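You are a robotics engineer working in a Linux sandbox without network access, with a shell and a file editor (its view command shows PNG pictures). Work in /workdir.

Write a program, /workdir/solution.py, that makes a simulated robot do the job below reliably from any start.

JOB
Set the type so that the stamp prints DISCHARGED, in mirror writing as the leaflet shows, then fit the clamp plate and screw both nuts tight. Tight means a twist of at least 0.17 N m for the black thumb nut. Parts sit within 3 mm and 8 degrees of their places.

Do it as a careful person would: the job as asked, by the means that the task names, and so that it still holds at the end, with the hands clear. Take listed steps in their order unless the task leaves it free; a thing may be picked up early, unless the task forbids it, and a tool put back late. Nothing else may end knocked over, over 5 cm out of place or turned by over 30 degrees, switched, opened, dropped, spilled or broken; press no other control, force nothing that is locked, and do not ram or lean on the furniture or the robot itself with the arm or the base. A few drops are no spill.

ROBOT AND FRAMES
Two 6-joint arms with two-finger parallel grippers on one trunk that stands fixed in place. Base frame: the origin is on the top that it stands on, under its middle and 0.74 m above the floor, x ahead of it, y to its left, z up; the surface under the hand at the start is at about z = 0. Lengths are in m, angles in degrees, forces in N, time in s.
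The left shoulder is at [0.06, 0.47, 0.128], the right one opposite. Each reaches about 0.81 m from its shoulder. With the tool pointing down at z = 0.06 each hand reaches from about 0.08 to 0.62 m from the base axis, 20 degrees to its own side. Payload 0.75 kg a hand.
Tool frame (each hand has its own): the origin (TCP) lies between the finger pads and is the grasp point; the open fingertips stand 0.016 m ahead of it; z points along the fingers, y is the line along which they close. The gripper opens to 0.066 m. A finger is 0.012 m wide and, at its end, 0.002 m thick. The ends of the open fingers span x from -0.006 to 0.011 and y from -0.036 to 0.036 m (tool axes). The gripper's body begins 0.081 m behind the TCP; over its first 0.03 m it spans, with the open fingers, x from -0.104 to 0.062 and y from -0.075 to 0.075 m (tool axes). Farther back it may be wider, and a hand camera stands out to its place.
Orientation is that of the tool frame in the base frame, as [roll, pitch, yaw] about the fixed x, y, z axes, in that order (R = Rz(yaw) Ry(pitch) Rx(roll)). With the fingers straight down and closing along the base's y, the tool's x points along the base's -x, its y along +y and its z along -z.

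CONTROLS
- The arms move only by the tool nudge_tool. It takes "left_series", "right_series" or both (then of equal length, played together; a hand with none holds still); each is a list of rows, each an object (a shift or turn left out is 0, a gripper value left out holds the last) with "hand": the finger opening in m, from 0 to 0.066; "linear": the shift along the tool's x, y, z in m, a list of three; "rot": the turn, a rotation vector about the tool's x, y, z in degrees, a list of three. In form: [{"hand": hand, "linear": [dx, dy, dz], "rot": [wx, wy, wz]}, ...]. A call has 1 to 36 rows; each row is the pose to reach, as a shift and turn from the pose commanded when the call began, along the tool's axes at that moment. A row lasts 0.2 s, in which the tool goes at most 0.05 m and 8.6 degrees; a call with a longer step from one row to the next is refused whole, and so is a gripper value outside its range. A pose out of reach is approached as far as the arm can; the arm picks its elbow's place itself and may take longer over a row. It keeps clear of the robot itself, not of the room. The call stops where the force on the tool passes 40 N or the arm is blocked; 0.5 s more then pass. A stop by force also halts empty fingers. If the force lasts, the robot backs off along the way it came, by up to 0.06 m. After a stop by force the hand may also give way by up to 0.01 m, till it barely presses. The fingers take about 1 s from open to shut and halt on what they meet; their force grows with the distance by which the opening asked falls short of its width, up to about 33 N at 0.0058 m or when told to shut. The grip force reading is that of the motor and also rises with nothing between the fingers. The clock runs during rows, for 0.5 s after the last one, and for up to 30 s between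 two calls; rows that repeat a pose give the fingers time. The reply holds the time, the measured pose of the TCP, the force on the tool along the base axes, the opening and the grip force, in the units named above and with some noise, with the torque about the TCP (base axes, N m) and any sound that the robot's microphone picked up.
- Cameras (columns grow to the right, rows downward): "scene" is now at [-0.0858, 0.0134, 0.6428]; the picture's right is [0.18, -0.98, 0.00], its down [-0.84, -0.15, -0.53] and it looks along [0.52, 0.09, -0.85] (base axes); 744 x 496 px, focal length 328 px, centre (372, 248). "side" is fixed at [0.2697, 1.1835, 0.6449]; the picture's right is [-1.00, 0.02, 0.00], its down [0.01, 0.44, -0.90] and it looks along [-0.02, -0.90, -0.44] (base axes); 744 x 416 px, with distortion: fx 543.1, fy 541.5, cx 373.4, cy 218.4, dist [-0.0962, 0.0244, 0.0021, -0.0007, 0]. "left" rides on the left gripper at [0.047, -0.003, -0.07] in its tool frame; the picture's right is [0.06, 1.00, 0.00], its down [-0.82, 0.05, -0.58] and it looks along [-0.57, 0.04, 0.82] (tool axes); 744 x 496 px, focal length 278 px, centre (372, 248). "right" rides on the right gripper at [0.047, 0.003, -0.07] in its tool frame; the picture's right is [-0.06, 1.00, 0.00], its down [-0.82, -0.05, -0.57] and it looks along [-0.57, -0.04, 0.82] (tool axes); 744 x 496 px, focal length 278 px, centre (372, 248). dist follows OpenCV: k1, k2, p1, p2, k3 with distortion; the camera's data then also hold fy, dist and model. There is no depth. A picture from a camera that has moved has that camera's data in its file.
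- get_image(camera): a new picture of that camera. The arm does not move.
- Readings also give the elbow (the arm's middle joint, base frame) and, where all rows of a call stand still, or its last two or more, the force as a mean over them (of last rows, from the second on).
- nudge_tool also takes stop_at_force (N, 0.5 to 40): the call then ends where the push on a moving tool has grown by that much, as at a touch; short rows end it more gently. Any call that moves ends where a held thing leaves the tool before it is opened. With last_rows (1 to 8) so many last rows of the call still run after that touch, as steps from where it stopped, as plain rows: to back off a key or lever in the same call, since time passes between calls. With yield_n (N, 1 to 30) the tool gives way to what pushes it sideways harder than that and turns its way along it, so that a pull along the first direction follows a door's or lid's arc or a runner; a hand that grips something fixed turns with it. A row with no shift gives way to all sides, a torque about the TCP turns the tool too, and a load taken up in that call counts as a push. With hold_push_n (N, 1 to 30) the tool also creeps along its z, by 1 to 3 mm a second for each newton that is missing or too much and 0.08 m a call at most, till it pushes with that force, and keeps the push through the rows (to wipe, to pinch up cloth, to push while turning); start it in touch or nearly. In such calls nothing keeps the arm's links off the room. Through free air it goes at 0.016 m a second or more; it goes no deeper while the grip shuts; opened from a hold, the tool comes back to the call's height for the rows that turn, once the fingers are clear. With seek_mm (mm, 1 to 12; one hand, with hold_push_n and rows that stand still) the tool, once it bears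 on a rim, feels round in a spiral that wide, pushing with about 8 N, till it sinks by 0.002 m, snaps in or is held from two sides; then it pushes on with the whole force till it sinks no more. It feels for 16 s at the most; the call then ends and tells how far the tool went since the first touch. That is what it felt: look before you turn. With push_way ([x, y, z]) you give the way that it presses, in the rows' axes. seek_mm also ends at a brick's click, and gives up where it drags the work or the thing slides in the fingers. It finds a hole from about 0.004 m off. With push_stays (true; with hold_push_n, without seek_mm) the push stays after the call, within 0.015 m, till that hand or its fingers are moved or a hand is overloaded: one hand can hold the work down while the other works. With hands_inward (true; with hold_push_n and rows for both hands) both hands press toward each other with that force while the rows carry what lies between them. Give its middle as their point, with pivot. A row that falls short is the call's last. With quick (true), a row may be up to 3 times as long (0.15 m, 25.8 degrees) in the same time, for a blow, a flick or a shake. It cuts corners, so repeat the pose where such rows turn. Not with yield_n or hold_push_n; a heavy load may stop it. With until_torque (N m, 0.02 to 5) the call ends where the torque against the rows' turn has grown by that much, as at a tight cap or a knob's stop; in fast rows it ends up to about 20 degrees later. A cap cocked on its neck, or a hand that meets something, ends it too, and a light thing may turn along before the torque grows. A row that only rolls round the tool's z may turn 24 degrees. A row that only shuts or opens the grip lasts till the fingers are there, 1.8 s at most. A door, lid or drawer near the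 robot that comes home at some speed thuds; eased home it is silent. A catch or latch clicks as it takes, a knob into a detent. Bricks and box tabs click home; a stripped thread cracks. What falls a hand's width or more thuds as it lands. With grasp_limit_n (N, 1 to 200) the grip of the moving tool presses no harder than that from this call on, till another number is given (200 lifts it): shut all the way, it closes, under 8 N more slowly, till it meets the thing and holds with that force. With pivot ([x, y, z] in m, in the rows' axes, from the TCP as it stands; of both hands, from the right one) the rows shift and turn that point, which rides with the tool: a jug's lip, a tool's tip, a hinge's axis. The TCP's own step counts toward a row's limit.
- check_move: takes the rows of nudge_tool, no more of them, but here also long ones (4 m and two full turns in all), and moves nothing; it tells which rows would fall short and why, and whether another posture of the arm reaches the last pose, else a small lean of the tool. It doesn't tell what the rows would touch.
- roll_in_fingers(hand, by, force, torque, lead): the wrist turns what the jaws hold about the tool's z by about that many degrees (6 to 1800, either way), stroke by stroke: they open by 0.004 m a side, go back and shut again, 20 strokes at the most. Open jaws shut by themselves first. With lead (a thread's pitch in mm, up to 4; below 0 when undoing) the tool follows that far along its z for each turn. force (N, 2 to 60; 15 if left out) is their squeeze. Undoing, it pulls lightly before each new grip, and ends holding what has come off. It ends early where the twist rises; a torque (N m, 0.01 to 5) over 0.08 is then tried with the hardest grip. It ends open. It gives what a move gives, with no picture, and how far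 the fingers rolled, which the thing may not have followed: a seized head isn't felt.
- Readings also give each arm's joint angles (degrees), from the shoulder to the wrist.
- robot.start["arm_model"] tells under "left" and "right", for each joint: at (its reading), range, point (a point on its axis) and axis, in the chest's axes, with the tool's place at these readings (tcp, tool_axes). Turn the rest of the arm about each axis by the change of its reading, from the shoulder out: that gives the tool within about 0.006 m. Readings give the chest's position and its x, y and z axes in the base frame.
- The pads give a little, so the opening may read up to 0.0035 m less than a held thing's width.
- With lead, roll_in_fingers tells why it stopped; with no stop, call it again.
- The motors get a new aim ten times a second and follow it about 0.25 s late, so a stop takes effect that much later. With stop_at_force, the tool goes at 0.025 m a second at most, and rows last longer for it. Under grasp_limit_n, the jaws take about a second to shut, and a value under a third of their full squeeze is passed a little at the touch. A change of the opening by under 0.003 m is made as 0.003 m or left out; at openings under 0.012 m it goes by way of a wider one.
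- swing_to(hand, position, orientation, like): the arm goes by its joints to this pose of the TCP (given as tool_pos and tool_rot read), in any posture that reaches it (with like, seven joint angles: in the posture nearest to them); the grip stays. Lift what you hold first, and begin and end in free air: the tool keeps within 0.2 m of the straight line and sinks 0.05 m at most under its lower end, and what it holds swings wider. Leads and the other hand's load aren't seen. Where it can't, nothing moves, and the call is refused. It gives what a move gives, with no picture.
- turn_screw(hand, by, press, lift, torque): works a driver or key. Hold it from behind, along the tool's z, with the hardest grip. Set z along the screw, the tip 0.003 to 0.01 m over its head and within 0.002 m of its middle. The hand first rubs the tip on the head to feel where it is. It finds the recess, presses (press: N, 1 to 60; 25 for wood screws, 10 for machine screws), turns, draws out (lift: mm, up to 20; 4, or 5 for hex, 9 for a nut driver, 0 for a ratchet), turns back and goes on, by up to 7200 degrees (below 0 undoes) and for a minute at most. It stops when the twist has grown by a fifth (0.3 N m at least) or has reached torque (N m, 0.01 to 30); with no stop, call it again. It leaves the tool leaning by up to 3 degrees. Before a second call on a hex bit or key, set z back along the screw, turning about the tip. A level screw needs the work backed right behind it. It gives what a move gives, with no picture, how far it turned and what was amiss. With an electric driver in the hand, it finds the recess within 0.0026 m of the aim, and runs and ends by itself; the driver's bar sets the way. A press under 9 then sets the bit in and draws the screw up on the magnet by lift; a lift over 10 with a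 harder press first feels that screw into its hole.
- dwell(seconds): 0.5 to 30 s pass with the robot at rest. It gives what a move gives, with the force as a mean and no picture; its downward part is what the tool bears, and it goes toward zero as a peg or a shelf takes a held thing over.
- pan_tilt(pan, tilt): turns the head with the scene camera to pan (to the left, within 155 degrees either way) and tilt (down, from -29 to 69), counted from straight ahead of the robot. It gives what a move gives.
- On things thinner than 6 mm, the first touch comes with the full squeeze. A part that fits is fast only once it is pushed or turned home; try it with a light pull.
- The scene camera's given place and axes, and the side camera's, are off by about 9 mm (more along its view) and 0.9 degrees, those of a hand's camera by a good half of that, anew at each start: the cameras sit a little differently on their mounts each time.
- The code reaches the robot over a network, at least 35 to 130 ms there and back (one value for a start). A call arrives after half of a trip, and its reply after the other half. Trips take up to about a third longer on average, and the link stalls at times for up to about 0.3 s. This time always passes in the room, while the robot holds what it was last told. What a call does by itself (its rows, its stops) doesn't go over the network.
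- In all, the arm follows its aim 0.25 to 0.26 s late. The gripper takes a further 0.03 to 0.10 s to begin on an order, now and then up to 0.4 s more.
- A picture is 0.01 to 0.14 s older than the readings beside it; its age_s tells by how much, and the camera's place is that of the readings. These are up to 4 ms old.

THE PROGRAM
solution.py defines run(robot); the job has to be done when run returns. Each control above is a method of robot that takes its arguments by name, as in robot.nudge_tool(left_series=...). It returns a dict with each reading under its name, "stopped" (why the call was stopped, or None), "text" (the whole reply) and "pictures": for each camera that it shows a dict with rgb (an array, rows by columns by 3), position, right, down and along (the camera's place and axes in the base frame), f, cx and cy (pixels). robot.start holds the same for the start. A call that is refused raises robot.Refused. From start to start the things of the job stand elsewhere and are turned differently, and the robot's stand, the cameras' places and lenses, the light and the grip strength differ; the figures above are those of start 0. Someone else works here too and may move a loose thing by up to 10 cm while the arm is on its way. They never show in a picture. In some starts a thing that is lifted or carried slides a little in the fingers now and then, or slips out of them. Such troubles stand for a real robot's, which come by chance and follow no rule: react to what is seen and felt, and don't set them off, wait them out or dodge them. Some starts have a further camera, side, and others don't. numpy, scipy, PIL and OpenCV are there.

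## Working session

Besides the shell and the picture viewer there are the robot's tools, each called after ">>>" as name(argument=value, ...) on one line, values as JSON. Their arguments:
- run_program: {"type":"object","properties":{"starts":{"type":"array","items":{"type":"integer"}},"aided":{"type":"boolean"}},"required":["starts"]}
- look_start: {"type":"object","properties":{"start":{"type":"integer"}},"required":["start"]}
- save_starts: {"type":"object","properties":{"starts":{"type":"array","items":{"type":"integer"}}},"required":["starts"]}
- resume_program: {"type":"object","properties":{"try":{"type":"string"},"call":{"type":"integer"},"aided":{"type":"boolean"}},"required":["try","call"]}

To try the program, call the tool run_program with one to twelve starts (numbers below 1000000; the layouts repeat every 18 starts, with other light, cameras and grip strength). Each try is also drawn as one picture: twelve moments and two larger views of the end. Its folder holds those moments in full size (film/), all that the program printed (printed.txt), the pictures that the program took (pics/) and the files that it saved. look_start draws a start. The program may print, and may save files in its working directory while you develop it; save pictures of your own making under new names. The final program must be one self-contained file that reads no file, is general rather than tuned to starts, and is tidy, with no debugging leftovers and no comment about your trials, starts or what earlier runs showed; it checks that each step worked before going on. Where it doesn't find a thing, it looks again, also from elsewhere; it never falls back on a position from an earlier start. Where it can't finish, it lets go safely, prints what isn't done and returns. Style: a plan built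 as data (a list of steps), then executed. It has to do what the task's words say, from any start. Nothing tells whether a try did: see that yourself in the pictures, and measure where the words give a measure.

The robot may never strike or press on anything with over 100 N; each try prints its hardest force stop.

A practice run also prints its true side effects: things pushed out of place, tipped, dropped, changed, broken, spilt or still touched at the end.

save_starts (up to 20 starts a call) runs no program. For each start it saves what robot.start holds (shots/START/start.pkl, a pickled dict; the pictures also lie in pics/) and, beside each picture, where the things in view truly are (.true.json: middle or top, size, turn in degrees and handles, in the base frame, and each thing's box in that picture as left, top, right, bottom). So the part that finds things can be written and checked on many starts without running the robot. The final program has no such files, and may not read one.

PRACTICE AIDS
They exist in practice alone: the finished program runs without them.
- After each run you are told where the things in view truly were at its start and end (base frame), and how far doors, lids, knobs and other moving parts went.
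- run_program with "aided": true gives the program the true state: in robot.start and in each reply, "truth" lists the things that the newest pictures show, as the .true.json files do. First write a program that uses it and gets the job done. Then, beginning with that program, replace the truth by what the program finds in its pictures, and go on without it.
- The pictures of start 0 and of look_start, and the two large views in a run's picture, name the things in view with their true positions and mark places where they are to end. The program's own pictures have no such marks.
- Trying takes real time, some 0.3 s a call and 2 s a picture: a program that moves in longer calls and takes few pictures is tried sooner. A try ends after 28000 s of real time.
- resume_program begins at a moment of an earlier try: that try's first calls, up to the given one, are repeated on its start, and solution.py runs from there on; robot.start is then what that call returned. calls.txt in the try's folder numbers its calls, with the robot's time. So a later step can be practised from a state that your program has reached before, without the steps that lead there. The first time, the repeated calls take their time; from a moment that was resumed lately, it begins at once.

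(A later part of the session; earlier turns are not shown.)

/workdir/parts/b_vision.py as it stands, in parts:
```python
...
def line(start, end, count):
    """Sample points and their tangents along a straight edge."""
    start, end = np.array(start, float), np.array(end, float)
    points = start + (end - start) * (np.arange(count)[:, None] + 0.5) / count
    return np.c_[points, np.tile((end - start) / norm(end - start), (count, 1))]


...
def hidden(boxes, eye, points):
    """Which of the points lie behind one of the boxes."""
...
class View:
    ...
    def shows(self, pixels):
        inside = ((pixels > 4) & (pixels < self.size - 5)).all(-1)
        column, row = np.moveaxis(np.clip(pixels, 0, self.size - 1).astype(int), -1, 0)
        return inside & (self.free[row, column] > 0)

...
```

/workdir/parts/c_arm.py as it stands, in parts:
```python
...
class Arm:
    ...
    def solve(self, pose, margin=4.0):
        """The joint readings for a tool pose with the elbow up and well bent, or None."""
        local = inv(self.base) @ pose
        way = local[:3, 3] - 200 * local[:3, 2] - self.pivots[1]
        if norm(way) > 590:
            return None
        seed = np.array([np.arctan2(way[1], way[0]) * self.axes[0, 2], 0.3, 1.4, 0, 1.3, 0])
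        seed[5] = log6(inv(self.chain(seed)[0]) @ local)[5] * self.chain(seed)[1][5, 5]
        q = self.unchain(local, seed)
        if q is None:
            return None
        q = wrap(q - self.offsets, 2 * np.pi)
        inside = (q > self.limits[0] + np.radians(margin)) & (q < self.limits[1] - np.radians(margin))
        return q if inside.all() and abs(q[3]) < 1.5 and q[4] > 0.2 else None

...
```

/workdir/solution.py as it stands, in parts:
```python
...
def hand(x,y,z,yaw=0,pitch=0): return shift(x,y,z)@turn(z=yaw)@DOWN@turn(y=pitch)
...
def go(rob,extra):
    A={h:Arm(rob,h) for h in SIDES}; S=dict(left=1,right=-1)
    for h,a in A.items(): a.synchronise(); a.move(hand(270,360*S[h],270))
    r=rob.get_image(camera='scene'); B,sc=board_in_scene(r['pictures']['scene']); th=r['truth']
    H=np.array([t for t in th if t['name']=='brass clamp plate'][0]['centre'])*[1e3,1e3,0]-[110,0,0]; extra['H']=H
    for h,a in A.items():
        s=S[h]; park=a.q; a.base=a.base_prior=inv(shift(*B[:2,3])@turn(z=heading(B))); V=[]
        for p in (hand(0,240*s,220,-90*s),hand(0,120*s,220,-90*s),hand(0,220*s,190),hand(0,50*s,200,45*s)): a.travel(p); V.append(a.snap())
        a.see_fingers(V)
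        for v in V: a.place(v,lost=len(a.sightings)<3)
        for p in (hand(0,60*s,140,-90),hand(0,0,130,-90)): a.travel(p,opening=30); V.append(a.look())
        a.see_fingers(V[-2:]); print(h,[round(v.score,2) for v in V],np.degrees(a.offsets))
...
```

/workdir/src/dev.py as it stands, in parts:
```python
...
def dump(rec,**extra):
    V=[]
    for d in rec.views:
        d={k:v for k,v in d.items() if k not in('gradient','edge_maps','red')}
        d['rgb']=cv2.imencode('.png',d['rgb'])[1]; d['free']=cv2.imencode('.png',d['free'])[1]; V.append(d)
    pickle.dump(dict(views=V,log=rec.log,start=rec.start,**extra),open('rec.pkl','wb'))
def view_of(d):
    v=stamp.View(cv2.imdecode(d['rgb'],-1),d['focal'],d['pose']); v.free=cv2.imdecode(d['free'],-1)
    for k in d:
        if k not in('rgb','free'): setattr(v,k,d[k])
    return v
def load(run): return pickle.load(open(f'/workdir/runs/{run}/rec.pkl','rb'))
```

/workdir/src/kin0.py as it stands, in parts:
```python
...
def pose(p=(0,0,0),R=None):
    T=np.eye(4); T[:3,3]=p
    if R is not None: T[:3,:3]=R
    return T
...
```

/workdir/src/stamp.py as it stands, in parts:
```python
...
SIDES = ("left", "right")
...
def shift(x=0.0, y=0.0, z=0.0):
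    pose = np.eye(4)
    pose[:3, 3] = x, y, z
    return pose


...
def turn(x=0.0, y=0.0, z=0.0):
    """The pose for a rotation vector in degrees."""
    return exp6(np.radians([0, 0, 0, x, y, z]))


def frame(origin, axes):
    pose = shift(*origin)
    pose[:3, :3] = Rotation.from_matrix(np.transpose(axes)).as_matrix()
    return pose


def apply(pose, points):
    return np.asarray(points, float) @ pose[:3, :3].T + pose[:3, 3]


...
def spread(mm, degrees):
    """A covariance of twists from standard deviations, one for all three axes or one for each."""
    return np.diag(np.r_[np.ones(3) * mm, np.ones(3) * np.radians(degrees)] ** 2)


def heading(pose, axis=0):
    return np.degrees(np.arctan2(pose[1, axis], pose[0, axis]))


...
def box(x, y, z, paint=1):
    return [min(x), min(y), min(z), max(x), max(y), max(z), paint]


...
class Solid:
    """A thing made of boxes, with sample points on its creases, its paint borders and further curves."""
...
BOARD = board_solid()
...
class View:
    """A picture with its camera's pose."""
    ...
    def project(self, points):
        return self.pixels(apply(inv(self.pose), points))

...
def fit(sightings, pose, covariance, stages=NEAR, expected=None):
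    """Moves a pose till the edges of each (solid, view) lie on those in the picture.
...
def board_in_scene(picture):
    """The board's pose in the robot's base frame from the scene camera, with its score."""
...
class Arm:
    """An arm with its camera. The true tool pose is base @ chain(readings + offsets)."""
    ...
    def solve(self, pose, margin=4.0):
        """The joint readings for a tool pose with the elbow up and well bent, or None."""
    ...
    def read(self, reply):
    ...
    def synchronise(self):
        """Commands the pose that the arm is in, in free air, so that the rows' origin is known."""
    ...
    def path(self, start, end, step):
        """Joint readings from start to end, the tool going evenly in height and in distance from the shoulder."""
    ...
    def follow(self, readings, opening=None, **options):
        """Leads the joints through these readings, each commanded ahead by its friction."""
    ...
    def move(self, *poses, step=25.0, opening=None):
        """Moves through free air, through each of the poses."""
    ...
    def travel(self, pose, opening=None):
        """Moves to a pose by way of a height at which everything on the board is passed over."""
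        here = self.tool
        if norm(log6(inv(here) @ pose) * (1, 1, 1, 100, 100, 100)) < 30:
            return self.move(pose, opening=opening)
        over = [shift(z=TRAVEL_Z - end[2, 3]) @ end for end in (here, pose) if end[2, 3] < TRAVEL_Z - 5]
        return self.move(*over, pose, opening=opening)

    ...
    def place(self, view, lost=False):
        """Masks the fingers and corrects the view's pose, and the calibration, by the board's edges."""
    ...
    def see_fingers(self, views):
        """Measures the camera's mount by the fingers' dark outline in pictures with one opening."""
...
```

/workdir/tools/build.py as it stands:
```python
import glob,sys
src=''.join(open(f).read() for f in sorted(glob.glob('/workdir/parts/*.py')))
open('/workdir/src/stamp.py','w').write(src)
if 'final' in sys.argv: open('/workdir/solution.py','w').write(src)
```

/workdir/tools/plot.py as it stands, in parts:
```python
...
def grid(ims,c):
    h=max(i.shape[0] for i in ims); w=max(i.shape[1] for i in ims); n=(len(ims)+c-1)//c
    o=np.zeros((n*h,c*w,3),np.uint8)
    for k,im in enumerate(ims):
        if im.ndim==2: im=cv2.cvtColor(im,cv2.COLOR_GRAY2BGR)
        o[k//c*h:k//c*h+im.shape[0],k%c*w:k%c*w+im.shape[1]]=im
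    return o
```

```bash
cd /workdir; cat > /tmp/t.py <<'E'
import sys; sys.path[:0]=['tools','src']
from dev import *; from stamp import *; from plot import grid
R=load('008_start3'); V=R['views']
print([(i,d['tag'],round(d['score'],2)) for i,d in enumerate(V) if i>11 and i<32])
ims=[]
for i in (22,23,24,25,26,27,28,29,30,41,47,48):
    v=view_of(V[i]); ims.append(cv2.resize(v.rgb[100:260,290:450,::-1],None,fx=2.4,fy=2.4,interpolation=cv2.INTER_CUBIC))
cv2.imwrite('v/a.png',grid(ims,4))
E
python /tmp/t.py
```

```text
[(12, 'D hover', np.float64(0.71)), (13, 'D hover', np.float64(0.71)), (14, 'D hover', np.float64(0.67)), (15, 'D held', np.float64(0.67)), (16, 'D held', np.float64(0.69)), (17, 'D held', np.float64(0.67)), (18, 'D held', np.float64(0.67)), (19, 'D held', np.float64(0.68)), (20, 'D set', np.float64(0.66)), (21, 'D set', np.float64(0.68)), (22, 'S hover', np.float64(0.53)), (23, 'S hover', np.float64(0.55)), (24, 'S hover', np.float64(0.49)), (25, 'S held', np.float64(0.53)), (26, 'S held', np.float64(0.56)), (27, 'S held', np.float64(0.6)), (28, 'S held', np.float64(0.62)), (29, 'S held', np.float64(0.63)), (30, 'S set', np.float64(0.61)), (31, 'S set', np.float64(0.64))]
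```

View /workdir/v/a.png

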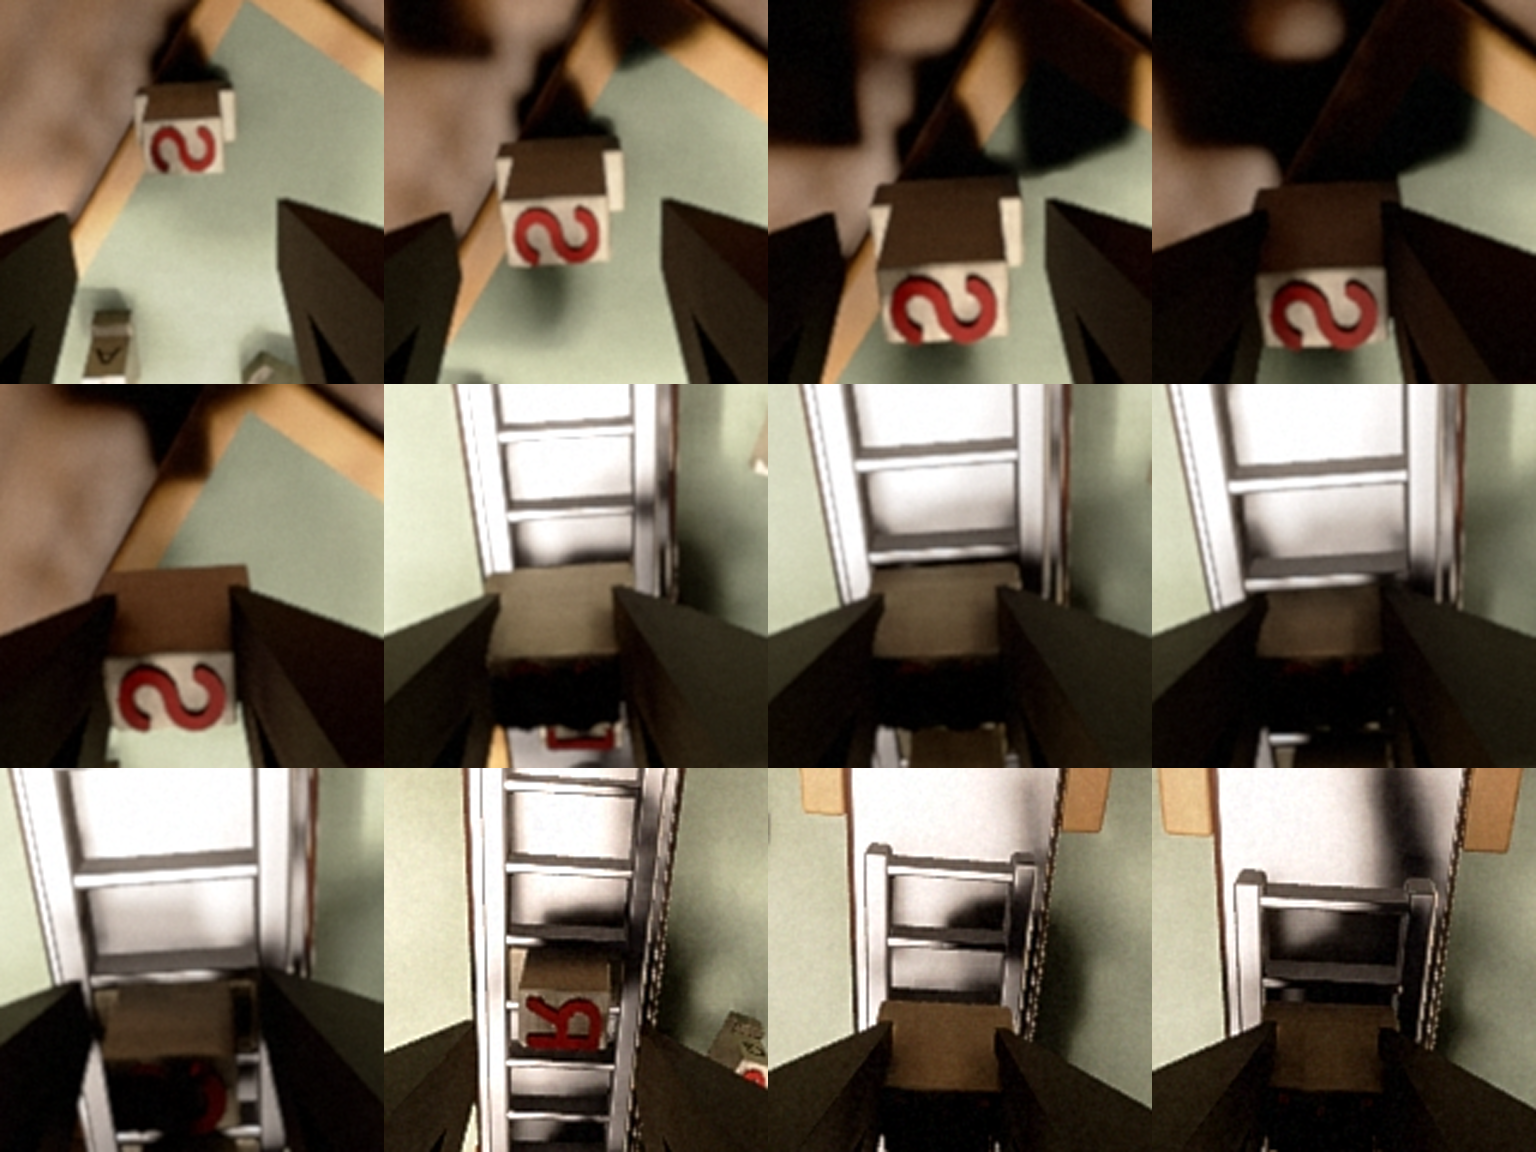

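```bash
cd /workdir
cat > /tmp/conv.py <<'E'
import sys,time,pickle,types,os; sys.path[:0]=['tools','src']
from stamp import *; import dev
for d in ('006_start10','007_start0','007_start4','007_start11'):
    A=pickle.load(open(f'runs/{d}/log.pkl','rb')); rob=types.SimpleNamespace(start=A[0]['start'],views=[],log=[])
    sc=[l for l in A if l['kind']=='scene'][0]; B,_=board_in_scene(sc['pic'])
    for h in SIDES:
        a=Arm(rob,h); a.base=a.base_prior=inv(shift(*B[:2,3])@turn(z=heading(B)))
        L=[l for l in A if l['kind']=='pic' and l['h']==h]; V=[]
        for l in L:
            v=View(l['pic']['rgb'],277.8,None); v.q=l['q']; v.opening=l['w']*1e3; v.side=h; v.tag=l['tag']; v.truth=l['truth']; V.append(v)
        a.see_fingers(V[:4])
        for v in V: a.place(v,lost=len(a.sightings)<3); v.edge_maps={}
        for v in V[:14]: a.place(v)
        rob.views+=[v.__dict__ for v in V]
    os.chdir('runs/'+d); dev.dump(rob,H=A[0]['H']*1e3,scene=sc); os.chdir('../..')
E
OMP_NUM_THREADS=1 python /tmp/conv.py
cat > /tmp/dim.py <<'E'
import sys; sys.path[:0]=['tools','src']
from dev import *; from stamp import *; from plot import grid
sets=[]
for run in ('007_start0','007_start4','007_start11','006_start10','008_start3'):
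    R=load(run); V=R['views']
    for i,d in enumerate(V):
        if d['tag'].startswith('low letter') or (d['tag'].endswith('hover') and V[i-1]['tag']==d['tag']):
            c=d['tag'].split()[2] if 'low' in d['tag'] else d['tag'][0].lower()
            ts=[t for t in d['truth'] if t['name']==f'letter {c} slug' and not t['tilt']]
            if not ts: continue
            t=min(ts,key=lambda t:norm(np.array(t['centre'])*1e3-R['H']-d['tool'][:3,3])); p=np.array(t['centre'])*1e3-R['H']
            if norm((p-d['tool'][:3,3])[:2])>40: continue
            sets.append([c,shift(p[0],p[1],10)@turn(z=t['yaw']+90),[view_of(d),view_of(V[i-1])]])
print(len(sets),''.join(s[0] for s in sets))
def solid(p): return Solid([box((-p[0],p[0]),(-p[3],p[3]),(0,p[1])),box((-p[2],p[2]),(-p[3],p[3]),(p[1],p[4]))],step=1.2)
cov=spread((1,1,.2),(.1,.1,2))
p=np.array([11,8,8,5.5,27.5])
for s in sets: s[1]=fit([(solid(p),v) for v in s[2]],s[1],cov,((5,2),(3,1),(3,.6)))[0]
def score(p):
    S=solid(p); return np.mean([fit([(S,v) for v in s[2]],s[1],cov,((3,.6),(3,.35)))[1] for s in sets])
for it in range(2):
  for k in range(5):
    ds=np.array([-1,-.5,-.25,0,.25,.5,1])*(2 if k==1 else 1)*(1 if it==0 else .5); sc=np.array([score(p+np.eye(5)[k]*d) for d in ds]); p[k]+=ds[sc.argmax()]; print(k,p[k],sc*100)
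S=solid(p); L={}
for s in sets:
    T=fit([(S,v) for v in s[2]],s[1],cov,((3,.6),(3,.35)))[0]; v=s[2][0]
    X,Y=np.meshgrid(np.arange(10,-10,-1/16)-1/32,np.arange(7.5,-7.5,-1/16)-1/32,indexing='ij')
    uv=v.project(apply(T,np.dstack([X,Y,X*0+29]))).astype(np.float32); im=cv2.remap(v.rgb,uv,None,cv2.INTER_CUBIC).astype(np.float32)
    L.setdefault(s[0],[]).append(im)
ims=[]
for c in sorted(L):
    im=np.mean(L[c],0).astype(np.uint8)[...,::-1].copy()
    for x in range(-8,9,2):
        for y in range(-6,7,2): cv2.circle(im,(120-y*16,160-x*16),2 if x and y else 3,(255,200,0),-1)
    ims.append(im)
cv2.imwrite('v/a.png',grid(ims,6)); pickle.dump([(s[0],s[1]) for s in sets],open('/tmp/sets.pkl','wb'))
E
OMP_NUM_THREADS=1 python /tmp/dim.py
```

```text
41 chretdsadnicetdanichtsanicretdsdnddssrree
0 11.0 [44.22 47.46 50.79 51.84 49.34 45.36 41.93]
1 8.0 [48.43 50.41 51.16 51.84 51.82 51.29 49.31]
2 8.0 [39.84 45.09 50.56 51.84 46.91 41.95 37.4 ]
3 5.5 [41.15 46.39 49.34 51.84 46.66 43.73 41.02]
4 27.25 [50.24 51.7  51.86 51.84 51.26 50.24 47.26]
0 11.0 [47.44 50.85 51.81 51.86 51.14 49.36 45.27]
1 8.25 [50.65 51.42 51.67 51.86 51.95 51.76 51.1 ]
2 7.875 [44.57 50.21 52.06 51.95 50.09 47.06 42.02]
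3 5.5 [46.31 49.02 51.12 52.06 50.77 47.9  44.51]
4 27.5 [50.55 51.29 51.77 52.06 52.22 52.26 52.1 ]
```

View /workdir/v/a.png

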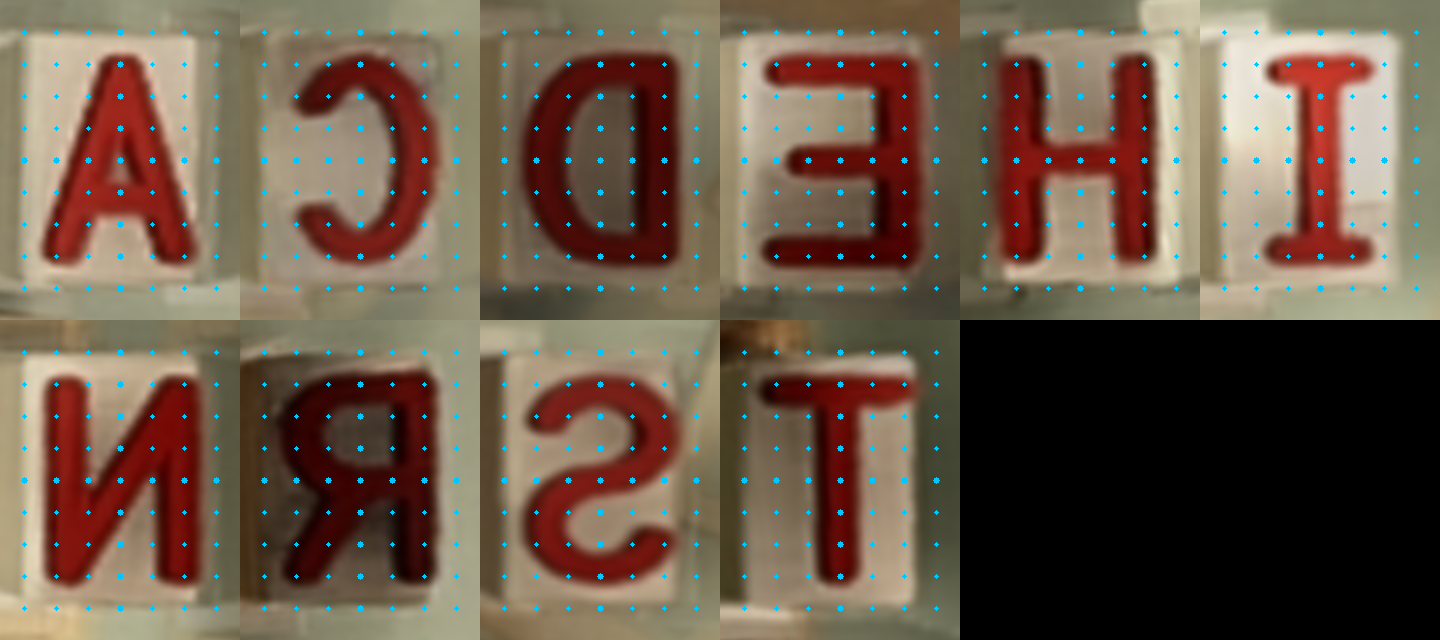

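```bash
cd /workdir; cat > /tmp/t.py <<'E'
import sys; sys.path[:0]=['tools','src']
from dev import *; from stamp import *; from plot import grid
S=Solid([box((-11,11),(-5.5,5.5),(0,8)),box((-8,8),(-5.5,5.5),(8,27.5))],step=1.2); cov=spread((1,1,.2),(.1,.1,2))
best={}
for run in ('007_start0','007_start4','007_start11','006_start10','008_start3'):
    R=load(run); V=[view_of(d) for d in R['views']]
    for v in V:
        for t in v.truth:
            if 'slug' not in t['name'] or t['tilt']: continue
            c=t['name'].split()[1]; p=np.array(t['centre'])*1e3-R['H']
            if c not in 'ihsga' or p[2]>40: continue
            T=shift(p[0],p[1],10)@turn(z=t['yaw']+90); e=apply(inv(T),v.pose[:3,3]); d=norm(e-[0,0,20])
            if not v.shows(v.project(apply(T,[[0,0,5],[0,0,30],[8,0,30],[-8,0,30]]))).all() or hidden(BOARD.boxes,v.pose[:3,3],apply(T,[[0,0,10]])).any(): continue
            for face,q in (('+x',e[0]/d),('-x',-e[0]/d),('top',e[2]/d)):
                q=q/d**2
                if q>best.get((c,face),(0,))[0]: best[c,face]=(q,v,T)
ims=[]
for face in ('+x','-x','top'):
  for c in 'ihsga':
    _,v,T=best[c,face]; T=fit([(S,v)],T,cov,((5,2),(3,1),(3,.6)))[0]
    Z,Y=np.meshgrid(np.arange(30,0,-1/10),np.arange(-9,9,1/10),indexing='ij'); P=np.dstack([Z*0+8,Y,Z]) if face=='+x' else np.dstack([Z*0-8,-Y,Z])
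    if face=='top':
        X,Y=np.meshgrid(np.arange(10,-10,-1/16)-1/32,np.arange(7.5,-7.5,-1/16)-1/32,indexing='ij'); P=np.dstack([X,Y,X*0+29])
    im=cv2.remap(v.rgb,v.project(apply(T,P)).astype(np.float32),None,cv2.INTER_CUBIC)[...,::-1].copy(); cv2.putText(im,c+face,(2,14),0,.5,(255,0,255)); ims.append(im)
    if face=='top':
      for x in range(-8,9,2):
        for y in range(-6,7,2): cv2.circle(im,(120-y*16,160-x*16),2 if x and y else 3,(255,200,0),-1)
cv2.imwrite('v/a.png',grid(ims,5))
E
OMP_NUM_THREADS=1 python /tmp/t.py
```

```text
(no output)
```

View /workdir/v/a.png

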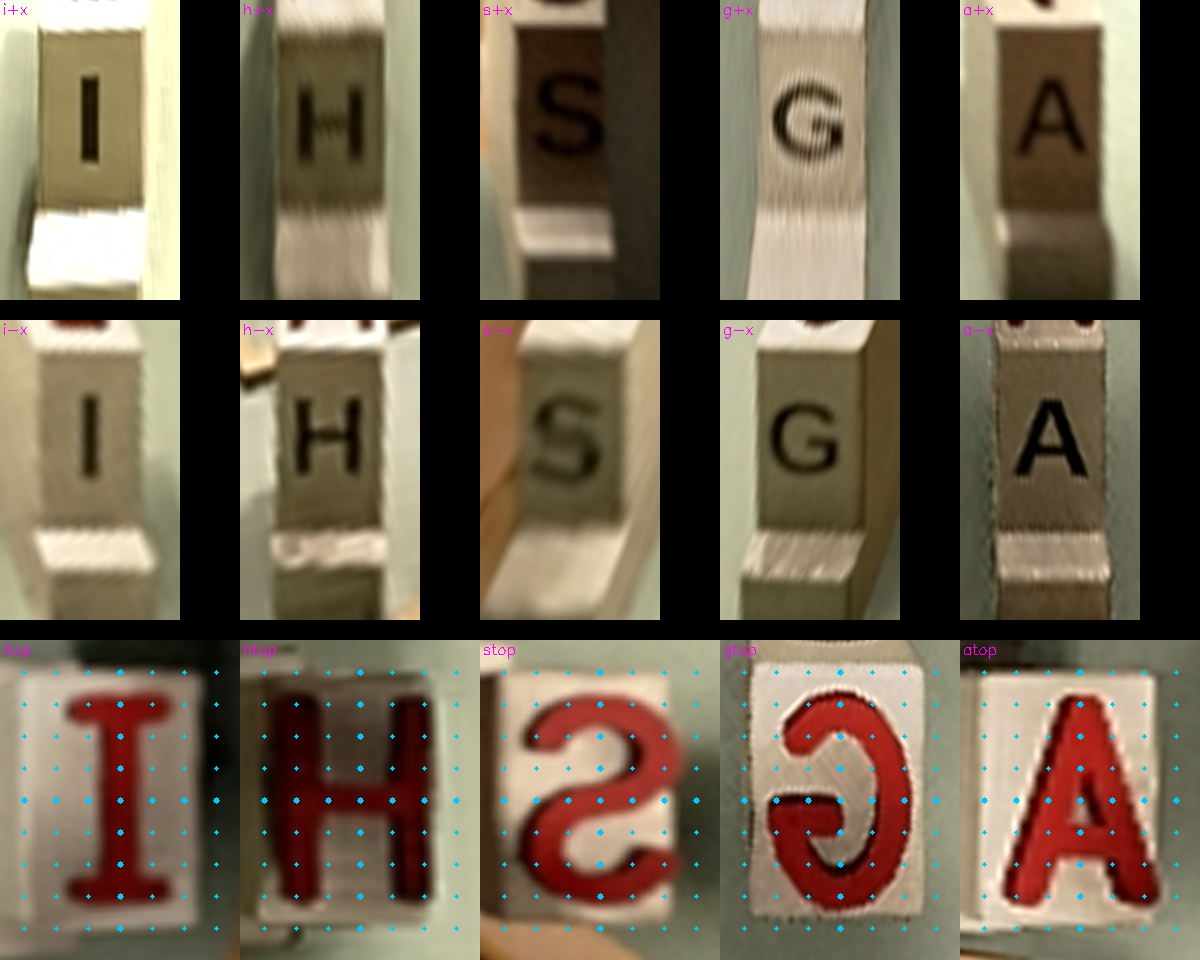

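```bash
cd /workdir
cp solution.py /tmp/exp8.py
python - <<'E'
s=open('/workdir/solution.py').read()
s=s[:s.index("    used=[]")].replace("for h,a in A.items():\n        s=S[h]","for h,a in list(A.items())[:1]:\n        s=S[h]")
s+='''    a=A['left']; extra['side']=[]
    for yaw,pitches in ((0,(-40,-50,-60,-72)),(135,(30,40,50,62))):
        for p in pitches:
            try:
                a.travel(hand(250,400,110,yaw,p),opening=20); a.follow(a.path(a.q,a.solve(hand(250,400,5,yaw,p)),3),stop_at_force=7)
                T=a.tool; print(yaw,p,'tcp z',T[2,3].round(1),'up in tool',T[2,:3],a.force,a.reply['left_moment'],a.reply['stopped'])
                a.move(hand(250,400,110,yaw,p)); a.synchronise()
            except Exception as e: print(yaw,p,repr(e))
    a.travel(hand(150,500,300))
    for yaw in (0,90,-90):
        a.move(hand(50,800,400,yaw)); r=rob.get_image(camera='side'); extra['side'].append((r['pictures']['side'],shift(*H)@a.tool))
'''
open('/workdir/solution.py','w').write(s)
E
```

```text
(no output)
```

>>> run_program(starts=[3], aided=true)

```text
start 3: the program crashed; ended at 86 s after 31 calls; force stops 0; side effects: none; picture: runs/009_start3/film.png
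truly, at the start (base frame, m): letter d slug middle [0.333, -0.331, 0.025], turned 39.0 degrees; letter i slug middle [0.332, 0.241, 0.025], turned -12.0 degrees; letter s slug middle [0.381, -0.321, 0.025], turned 125.0 degrees; letter c slug middle [0.344, 0.299, 0.025], turned 40.0 degrees; letter h slug middle [0.313, 0.119, 0.025], turned 76.0 degrees; letter a slug middle [0.364, -0.255, 0.025], turned -145.0 degrees; letter r slug middle [0.246, 0.265, 0.025], turned -70.0 degrees; letter g slug middle [0.29, -0.053, 0.025], turned -17.0 degrees; letter e slug middle [0.21, 0.294, 0.025], turned 50.0 degrees; letter d slug middle [0.317, -0.269, 0.025], turned -91.0 degrees; brass clamp plate middle [0.345, -0.025, 0.021], turned -90.0 degrees; black thumb nut middle [0.169, 0.036, 0.016], turned 69.0 degrees; black thumb nut middle [0.321, -0.171, 0.016], turned 142.0 degrees; stamp holder middle [0.235, -0.025, 0.053], turned -90.0 degrees; letter n slug middle [0.28, -0.205, 0.025], turned -90.0 degrees; stamp board middle [0.255, -0.025, 0.032], turned -90.0 degrees
truly, at the end (base frame, m): letter d slug middle [0.333, -0.331, 0.025], turned 39.0 degrees; letter i slug middle [0.332, 0.241, 0.025], turned -12.0 degrees; letter s slug middle [0.381, -0.321, 0.025], turned 125.0 degrees; letter c slug middle [0.344, 0.299, 0.025], turned 40.0 degrees; letter h slug middle [0.313, 0.119, 0.025], turned 76.0 degrees; letter a slug middle [0.364, -0.255, 0.025], turned -145.0 degrees; letter r slug middle [0.246, 0.265, 0.025], turned -70.0 degrees; letter g slug middle [0.29, -0.053, 0.025], turned -17.0 degrees; letter e slug middle [0.21, 0.294, 0.025], turned 50.0 degrees; letter d slug middle [0.317, -0.269, 0.025], turned -91.0 degrees; brass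 clamp plate middle [0.345, -0.025, 0.021], turned -90.0 degrees; black thumb nut middle [0.169, 0.036, 0.016], turned 69.0 degrees; black thumb nut middle [0.321, -0.171, 0.016], turned 142.0 degrees; letter n slug middle [0.28, -0.205, 0.025], turned -90.0 degrees; stamp holder middle [0.235, -0.025, 0.053], turned -90.0 degrees; stamp board middle [0.255, -0.025, 0.032], turned -90.0 degrees
left [np.float64(0.69), np.float64(0.68), np.float64(0.72), np.float64(0.74), np.float64(0.65), np.float64(0.66)] [-1.01  0.12 -0.01  3.4  -0.02  0.06]
0 -40 TypeError("unsupported operand type(s) for +: 'NoneType' and 'float'")
0 -50 TypeError("unsupported operand type(s) for +: 'NoneType' and 'float'")
0 -60 Failed("a pose is out of the left arm's reach")
0 -72 Failed("a pose is out of the left arm's reach")
135 30 tcp z 15.7 up in tool [ 0.51 -0.   -0.86] [ 0.8 -0.3  3.2] [-0.03, -0.05, -0.04] stopped in row 34 (left hand): the force on the tool changed by as much as was asked; the commanded pose now lies on the row's line, as far along as the tool got
135 40 tcp z 14.4 up in tool [ 0.65  0.   -0.76] [ 2.51 -1.79  2.1 ] [-0.02, -0.08, -0.04] stopped in row 35 (left hand): the force on the tool changed by as much as was asked; the commanded pose now lies on the row's line, as far along as the tool got
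135 50 TypeError("unsupported operand type(s) for +: 'NoneType' and 'float'")
135 62 Failed("a pose is out of the left arm's reach")
Traceback (most recent call last):
  File "solution.py", line 7, in run
    try: go(rob,extra)
         ~~^^^^^^^^^^^
  File "solution.py", line 32, in go
    a.move(hand(50,800,400,yaw)); r=rob.get_image(camera='side'); extra['side'].append((r['pictures']['side'],shift(*H)@a.tool))
    ~~~~~~^^^^^^^^^^^^^^^^^^^^^^
  File "/workdir/src/stamp.py", line 503, in move
    raise Failed(f"a pose is out of the {self.side} arm's reach")
stamp.Failed: a pose is out of the left arm's reach
```

```bash
cd /workdir; sed -i 's/abs(q\[3\]) < 1.5 and/abs(q[3]) < 1.9 and/' parts/c_arm.py; python tools/build.py
python - <<'E'
s=open('/workdir/solution.py').read()
s=s.replace("((0,(-40,-50,-60,-72)),(135,(30,40,50,62)))","((130,(-30,-45,-55,-65)),(-30,(45,52,60,68)))").replace("250,400","170,430").replace("hand(50,800,400,yaw)","hand(30,800,330,yaw)").replace("for yaw in (0,90,-90)","for yaw in (0,90,-60)").replace(",a.reply['stopped'])",",bool(a.reply['stopped']))")
open('/workdir/solution.py','w').write(s)
E
```

```text
(no output)
```

>>> run_program(starts=[3], aided=true)

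```text
start 3: the program crashed; ended at 90 s after 34 calls; force stops 0; side effects: none; picture: runs/010_start3/film.png
truly, at the start (base frame, m): letter d slug middle [0.333, -0.331, 0.025], turned 39.0 degrees; letter i slug middle [0.332, 0.241, 0.025], turned -12.0 degrees; letter s slug middle [0.381, -0.321, 0.025], turned 125.0 degrees; letter c slug middle [0.344, 0.299, 0.025], turned 40.0 degrees; letter h slug middle [0.313, 0.119, 0.025], turned 76.0 degrees; letter a slug middle [0.364, -0.255, 0.025], turned -145.0 degrees; letter r slug middle [0.246, 0.265, 0.025], turned -70.0 degrees; letter g slug middle [0.29, -0.053, 0.025], turned -17.0 degrees; letter e slug middle [0.21, 0.294, 0.025], turned 50.0 degrees; letter d slug middle [0.317, -0.269, 0.025], turned -91.0 degrees; brass clamp plate middle [0.345, -0.025, 0.021], turned -90.0 degrees; black thumb nut middle [0.169, 0.036, 0.016], turned 69.0 degrees; black thumb nut middle [0.321, -0.171, 0.016], turned 142.0 degrees; stamp holder middle [0.235, -0.025, 0.053], turned -90.0 degrees; letter n slug middle [0.28, -0.205, 0.025], turned -90.0 degrees; stamp board middle [0.255, -0.025, 0.032], turned -90.0 degrees
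truly, at the end (base frame, m): letter d slug middle [0.333, -0.331, 0.025], turned 39.0 degrees; letter i slug middle [0.332, 0.241, 0.025], turned -12.0 degrees; letter s slug middle [0.381, -0.321, 0.025], turned 125.0 degrees; letter c slug middle [0.344, 0.299, 0.025], turned 40.0 degrees; letter h slug middle [0.313, 0.119, 0.025], turned 76.0 degrees; letter a slug middle [0.364, -0.255, 0.025], turned -145.0 degrees; letter r slug middle [0.246, 0.265, 0.025], turned -70.0 degrees; letter g slug middle [0.29, -0.053, 0.025], turned -17.0 degrees; letter e slug middle [0.21, 0.294, 0.025], turned 50.0 degrees; letter d slug middle [0.317, -0.269, 0.025], turned -91.0 degrees; brass clamp plate middle [0.345, -0.025, 0.021], turned -90.0 degrees; black thumb nut middle [0.169, 0.036, 0.016], turned 69.0 degrees; black thumb nut middle [0.321, -0.171, 0.016], turned 142.0 degrees; letter n slug middle [0.28, -0.205, 0.025], turned -90.0 degrees; letter t slug middle [0.18, 0.155, 0.025], turned -90.0 degrees; stamp holder middle [0.235, -0.025, 0.053], turned -90.0 degrees
left [np.float64(0.69), np.float64(0.69), np.float64(0.72), np.float64(0.74), np.float64(0.65), np.float64(0.65)] [-0.98  0.05  0.05  3.47 -0.01  0.08]
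130 -30 tcp z 19.6 up in tool [-0.5  -0.   -0.87] [ 3.61 -2.59  4.2 ] [-0.05, 0.03, 0.03] True
130 -45 tcp z 19.1 up in tool [-0.71 -0.   -0.71] [ 0.2  0.7 -0.5] [-0.03, -0.01, -0.03] True
130 -55 tcp z 17.8 up in tool [-0.82 -0.   -0.57] [ 1.3 -0.8  2.7] [-0.03, -0.06, -0.03] True
130 -65 tcp z 19.9 up in tool [-0.9   0.   -0.43] [-0.5 -0.3  0.7] [-0.1, -0.08, 0.03] True
-30 45 Failed("a pose is out of the left arm's reach")
-30 52 Failed("a pose is out of the left arm's reach")
-30 60 Failed("a pose is out of the left arm's reach")
-30 68 Failed("a pose is out of the left arm's reach")
Traceback (most recent call last):
  File "solution.py", line 7, in run
    try: go(rob,extra)
         ~~^^^^^^^^^^^
  File "solution.py", line 30, in go
    a.travel(hand(150,500,300))
    ~~~~~~~~^^^^^^^^^^^^^^^^^^^
  File "/workdir/src/stamp.py", line 515, in travel
    return self.move(*over, pose, opening=opening)
           ~~~~~~~~~^^^^^^^^^^^^^^^^^^^^^^^^^^^^^^
  File "/workdir/src/stamp.py", line 503, in move
    raise Failed(f"a pose is out of the {self.side} arm's reach")
stamp.Failed: a pose is out of the left arm's reach
```

```bash
cd /workdir
cat > /tmp/t.py <<'E'
import sys,types; sys.path[:0]=['tools','src']
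from dev import *; from stamp import *; from plot import grid
ims=[]
for s,cam,h in ((11,'side','left'),(9,'side','left'),(6,'scene','left'),(0,'scene','right')):
    st=pickle.load(open(f'shots/{s}/start.pkl','rb')); a=Arm(types.SimpleNamespace(start=st),h); p=st['pictures'][cam]
    C=frame(1000*np.array(p['position']),[p[k] for k in ('right','down','along')]); v=View(p['rgb'],p['f'],C); T=a.tool
    c=v.project(apply(T,[0,0,-60])); k=5; o=np.round(c-[75,65]).astype(int); o=np.maximum(o,0)
    im=cv2.resize((255*(p['rgb'][o[1]:o[1]+130,o[0]:o[0]+150,::-1]/255.)**.6).astype(np.uint8),None,fx=k,fy=k,interpolation=cv2.INTER_CUBIC)
    def seg(a_,b_,col): 
        u=((v.project(apply(T,[a_,b_]))-o+.5)*k).astype(int); cv2.line(im,tuple(u[0].tolist()),tuple(u[1].tolist()),col,1)
    for (x0,y0),(x1,y1) in (((-104,-75),(62,-75)),((62,-75),(62,75)),((62,75),(-104,75)),((-104,75),(-104,-75))): seg((x0,y0,-81),(x1,y1,-81),(255,0,255))
    for y in (-33,33): seg((0,y,15),(0,y,-81),(0,255,0))
    ims.append(im)
cv2.imwrite('v/a.png',grid(ims,2))
E
python /tmp/t.py
```

```text
(no output)
```

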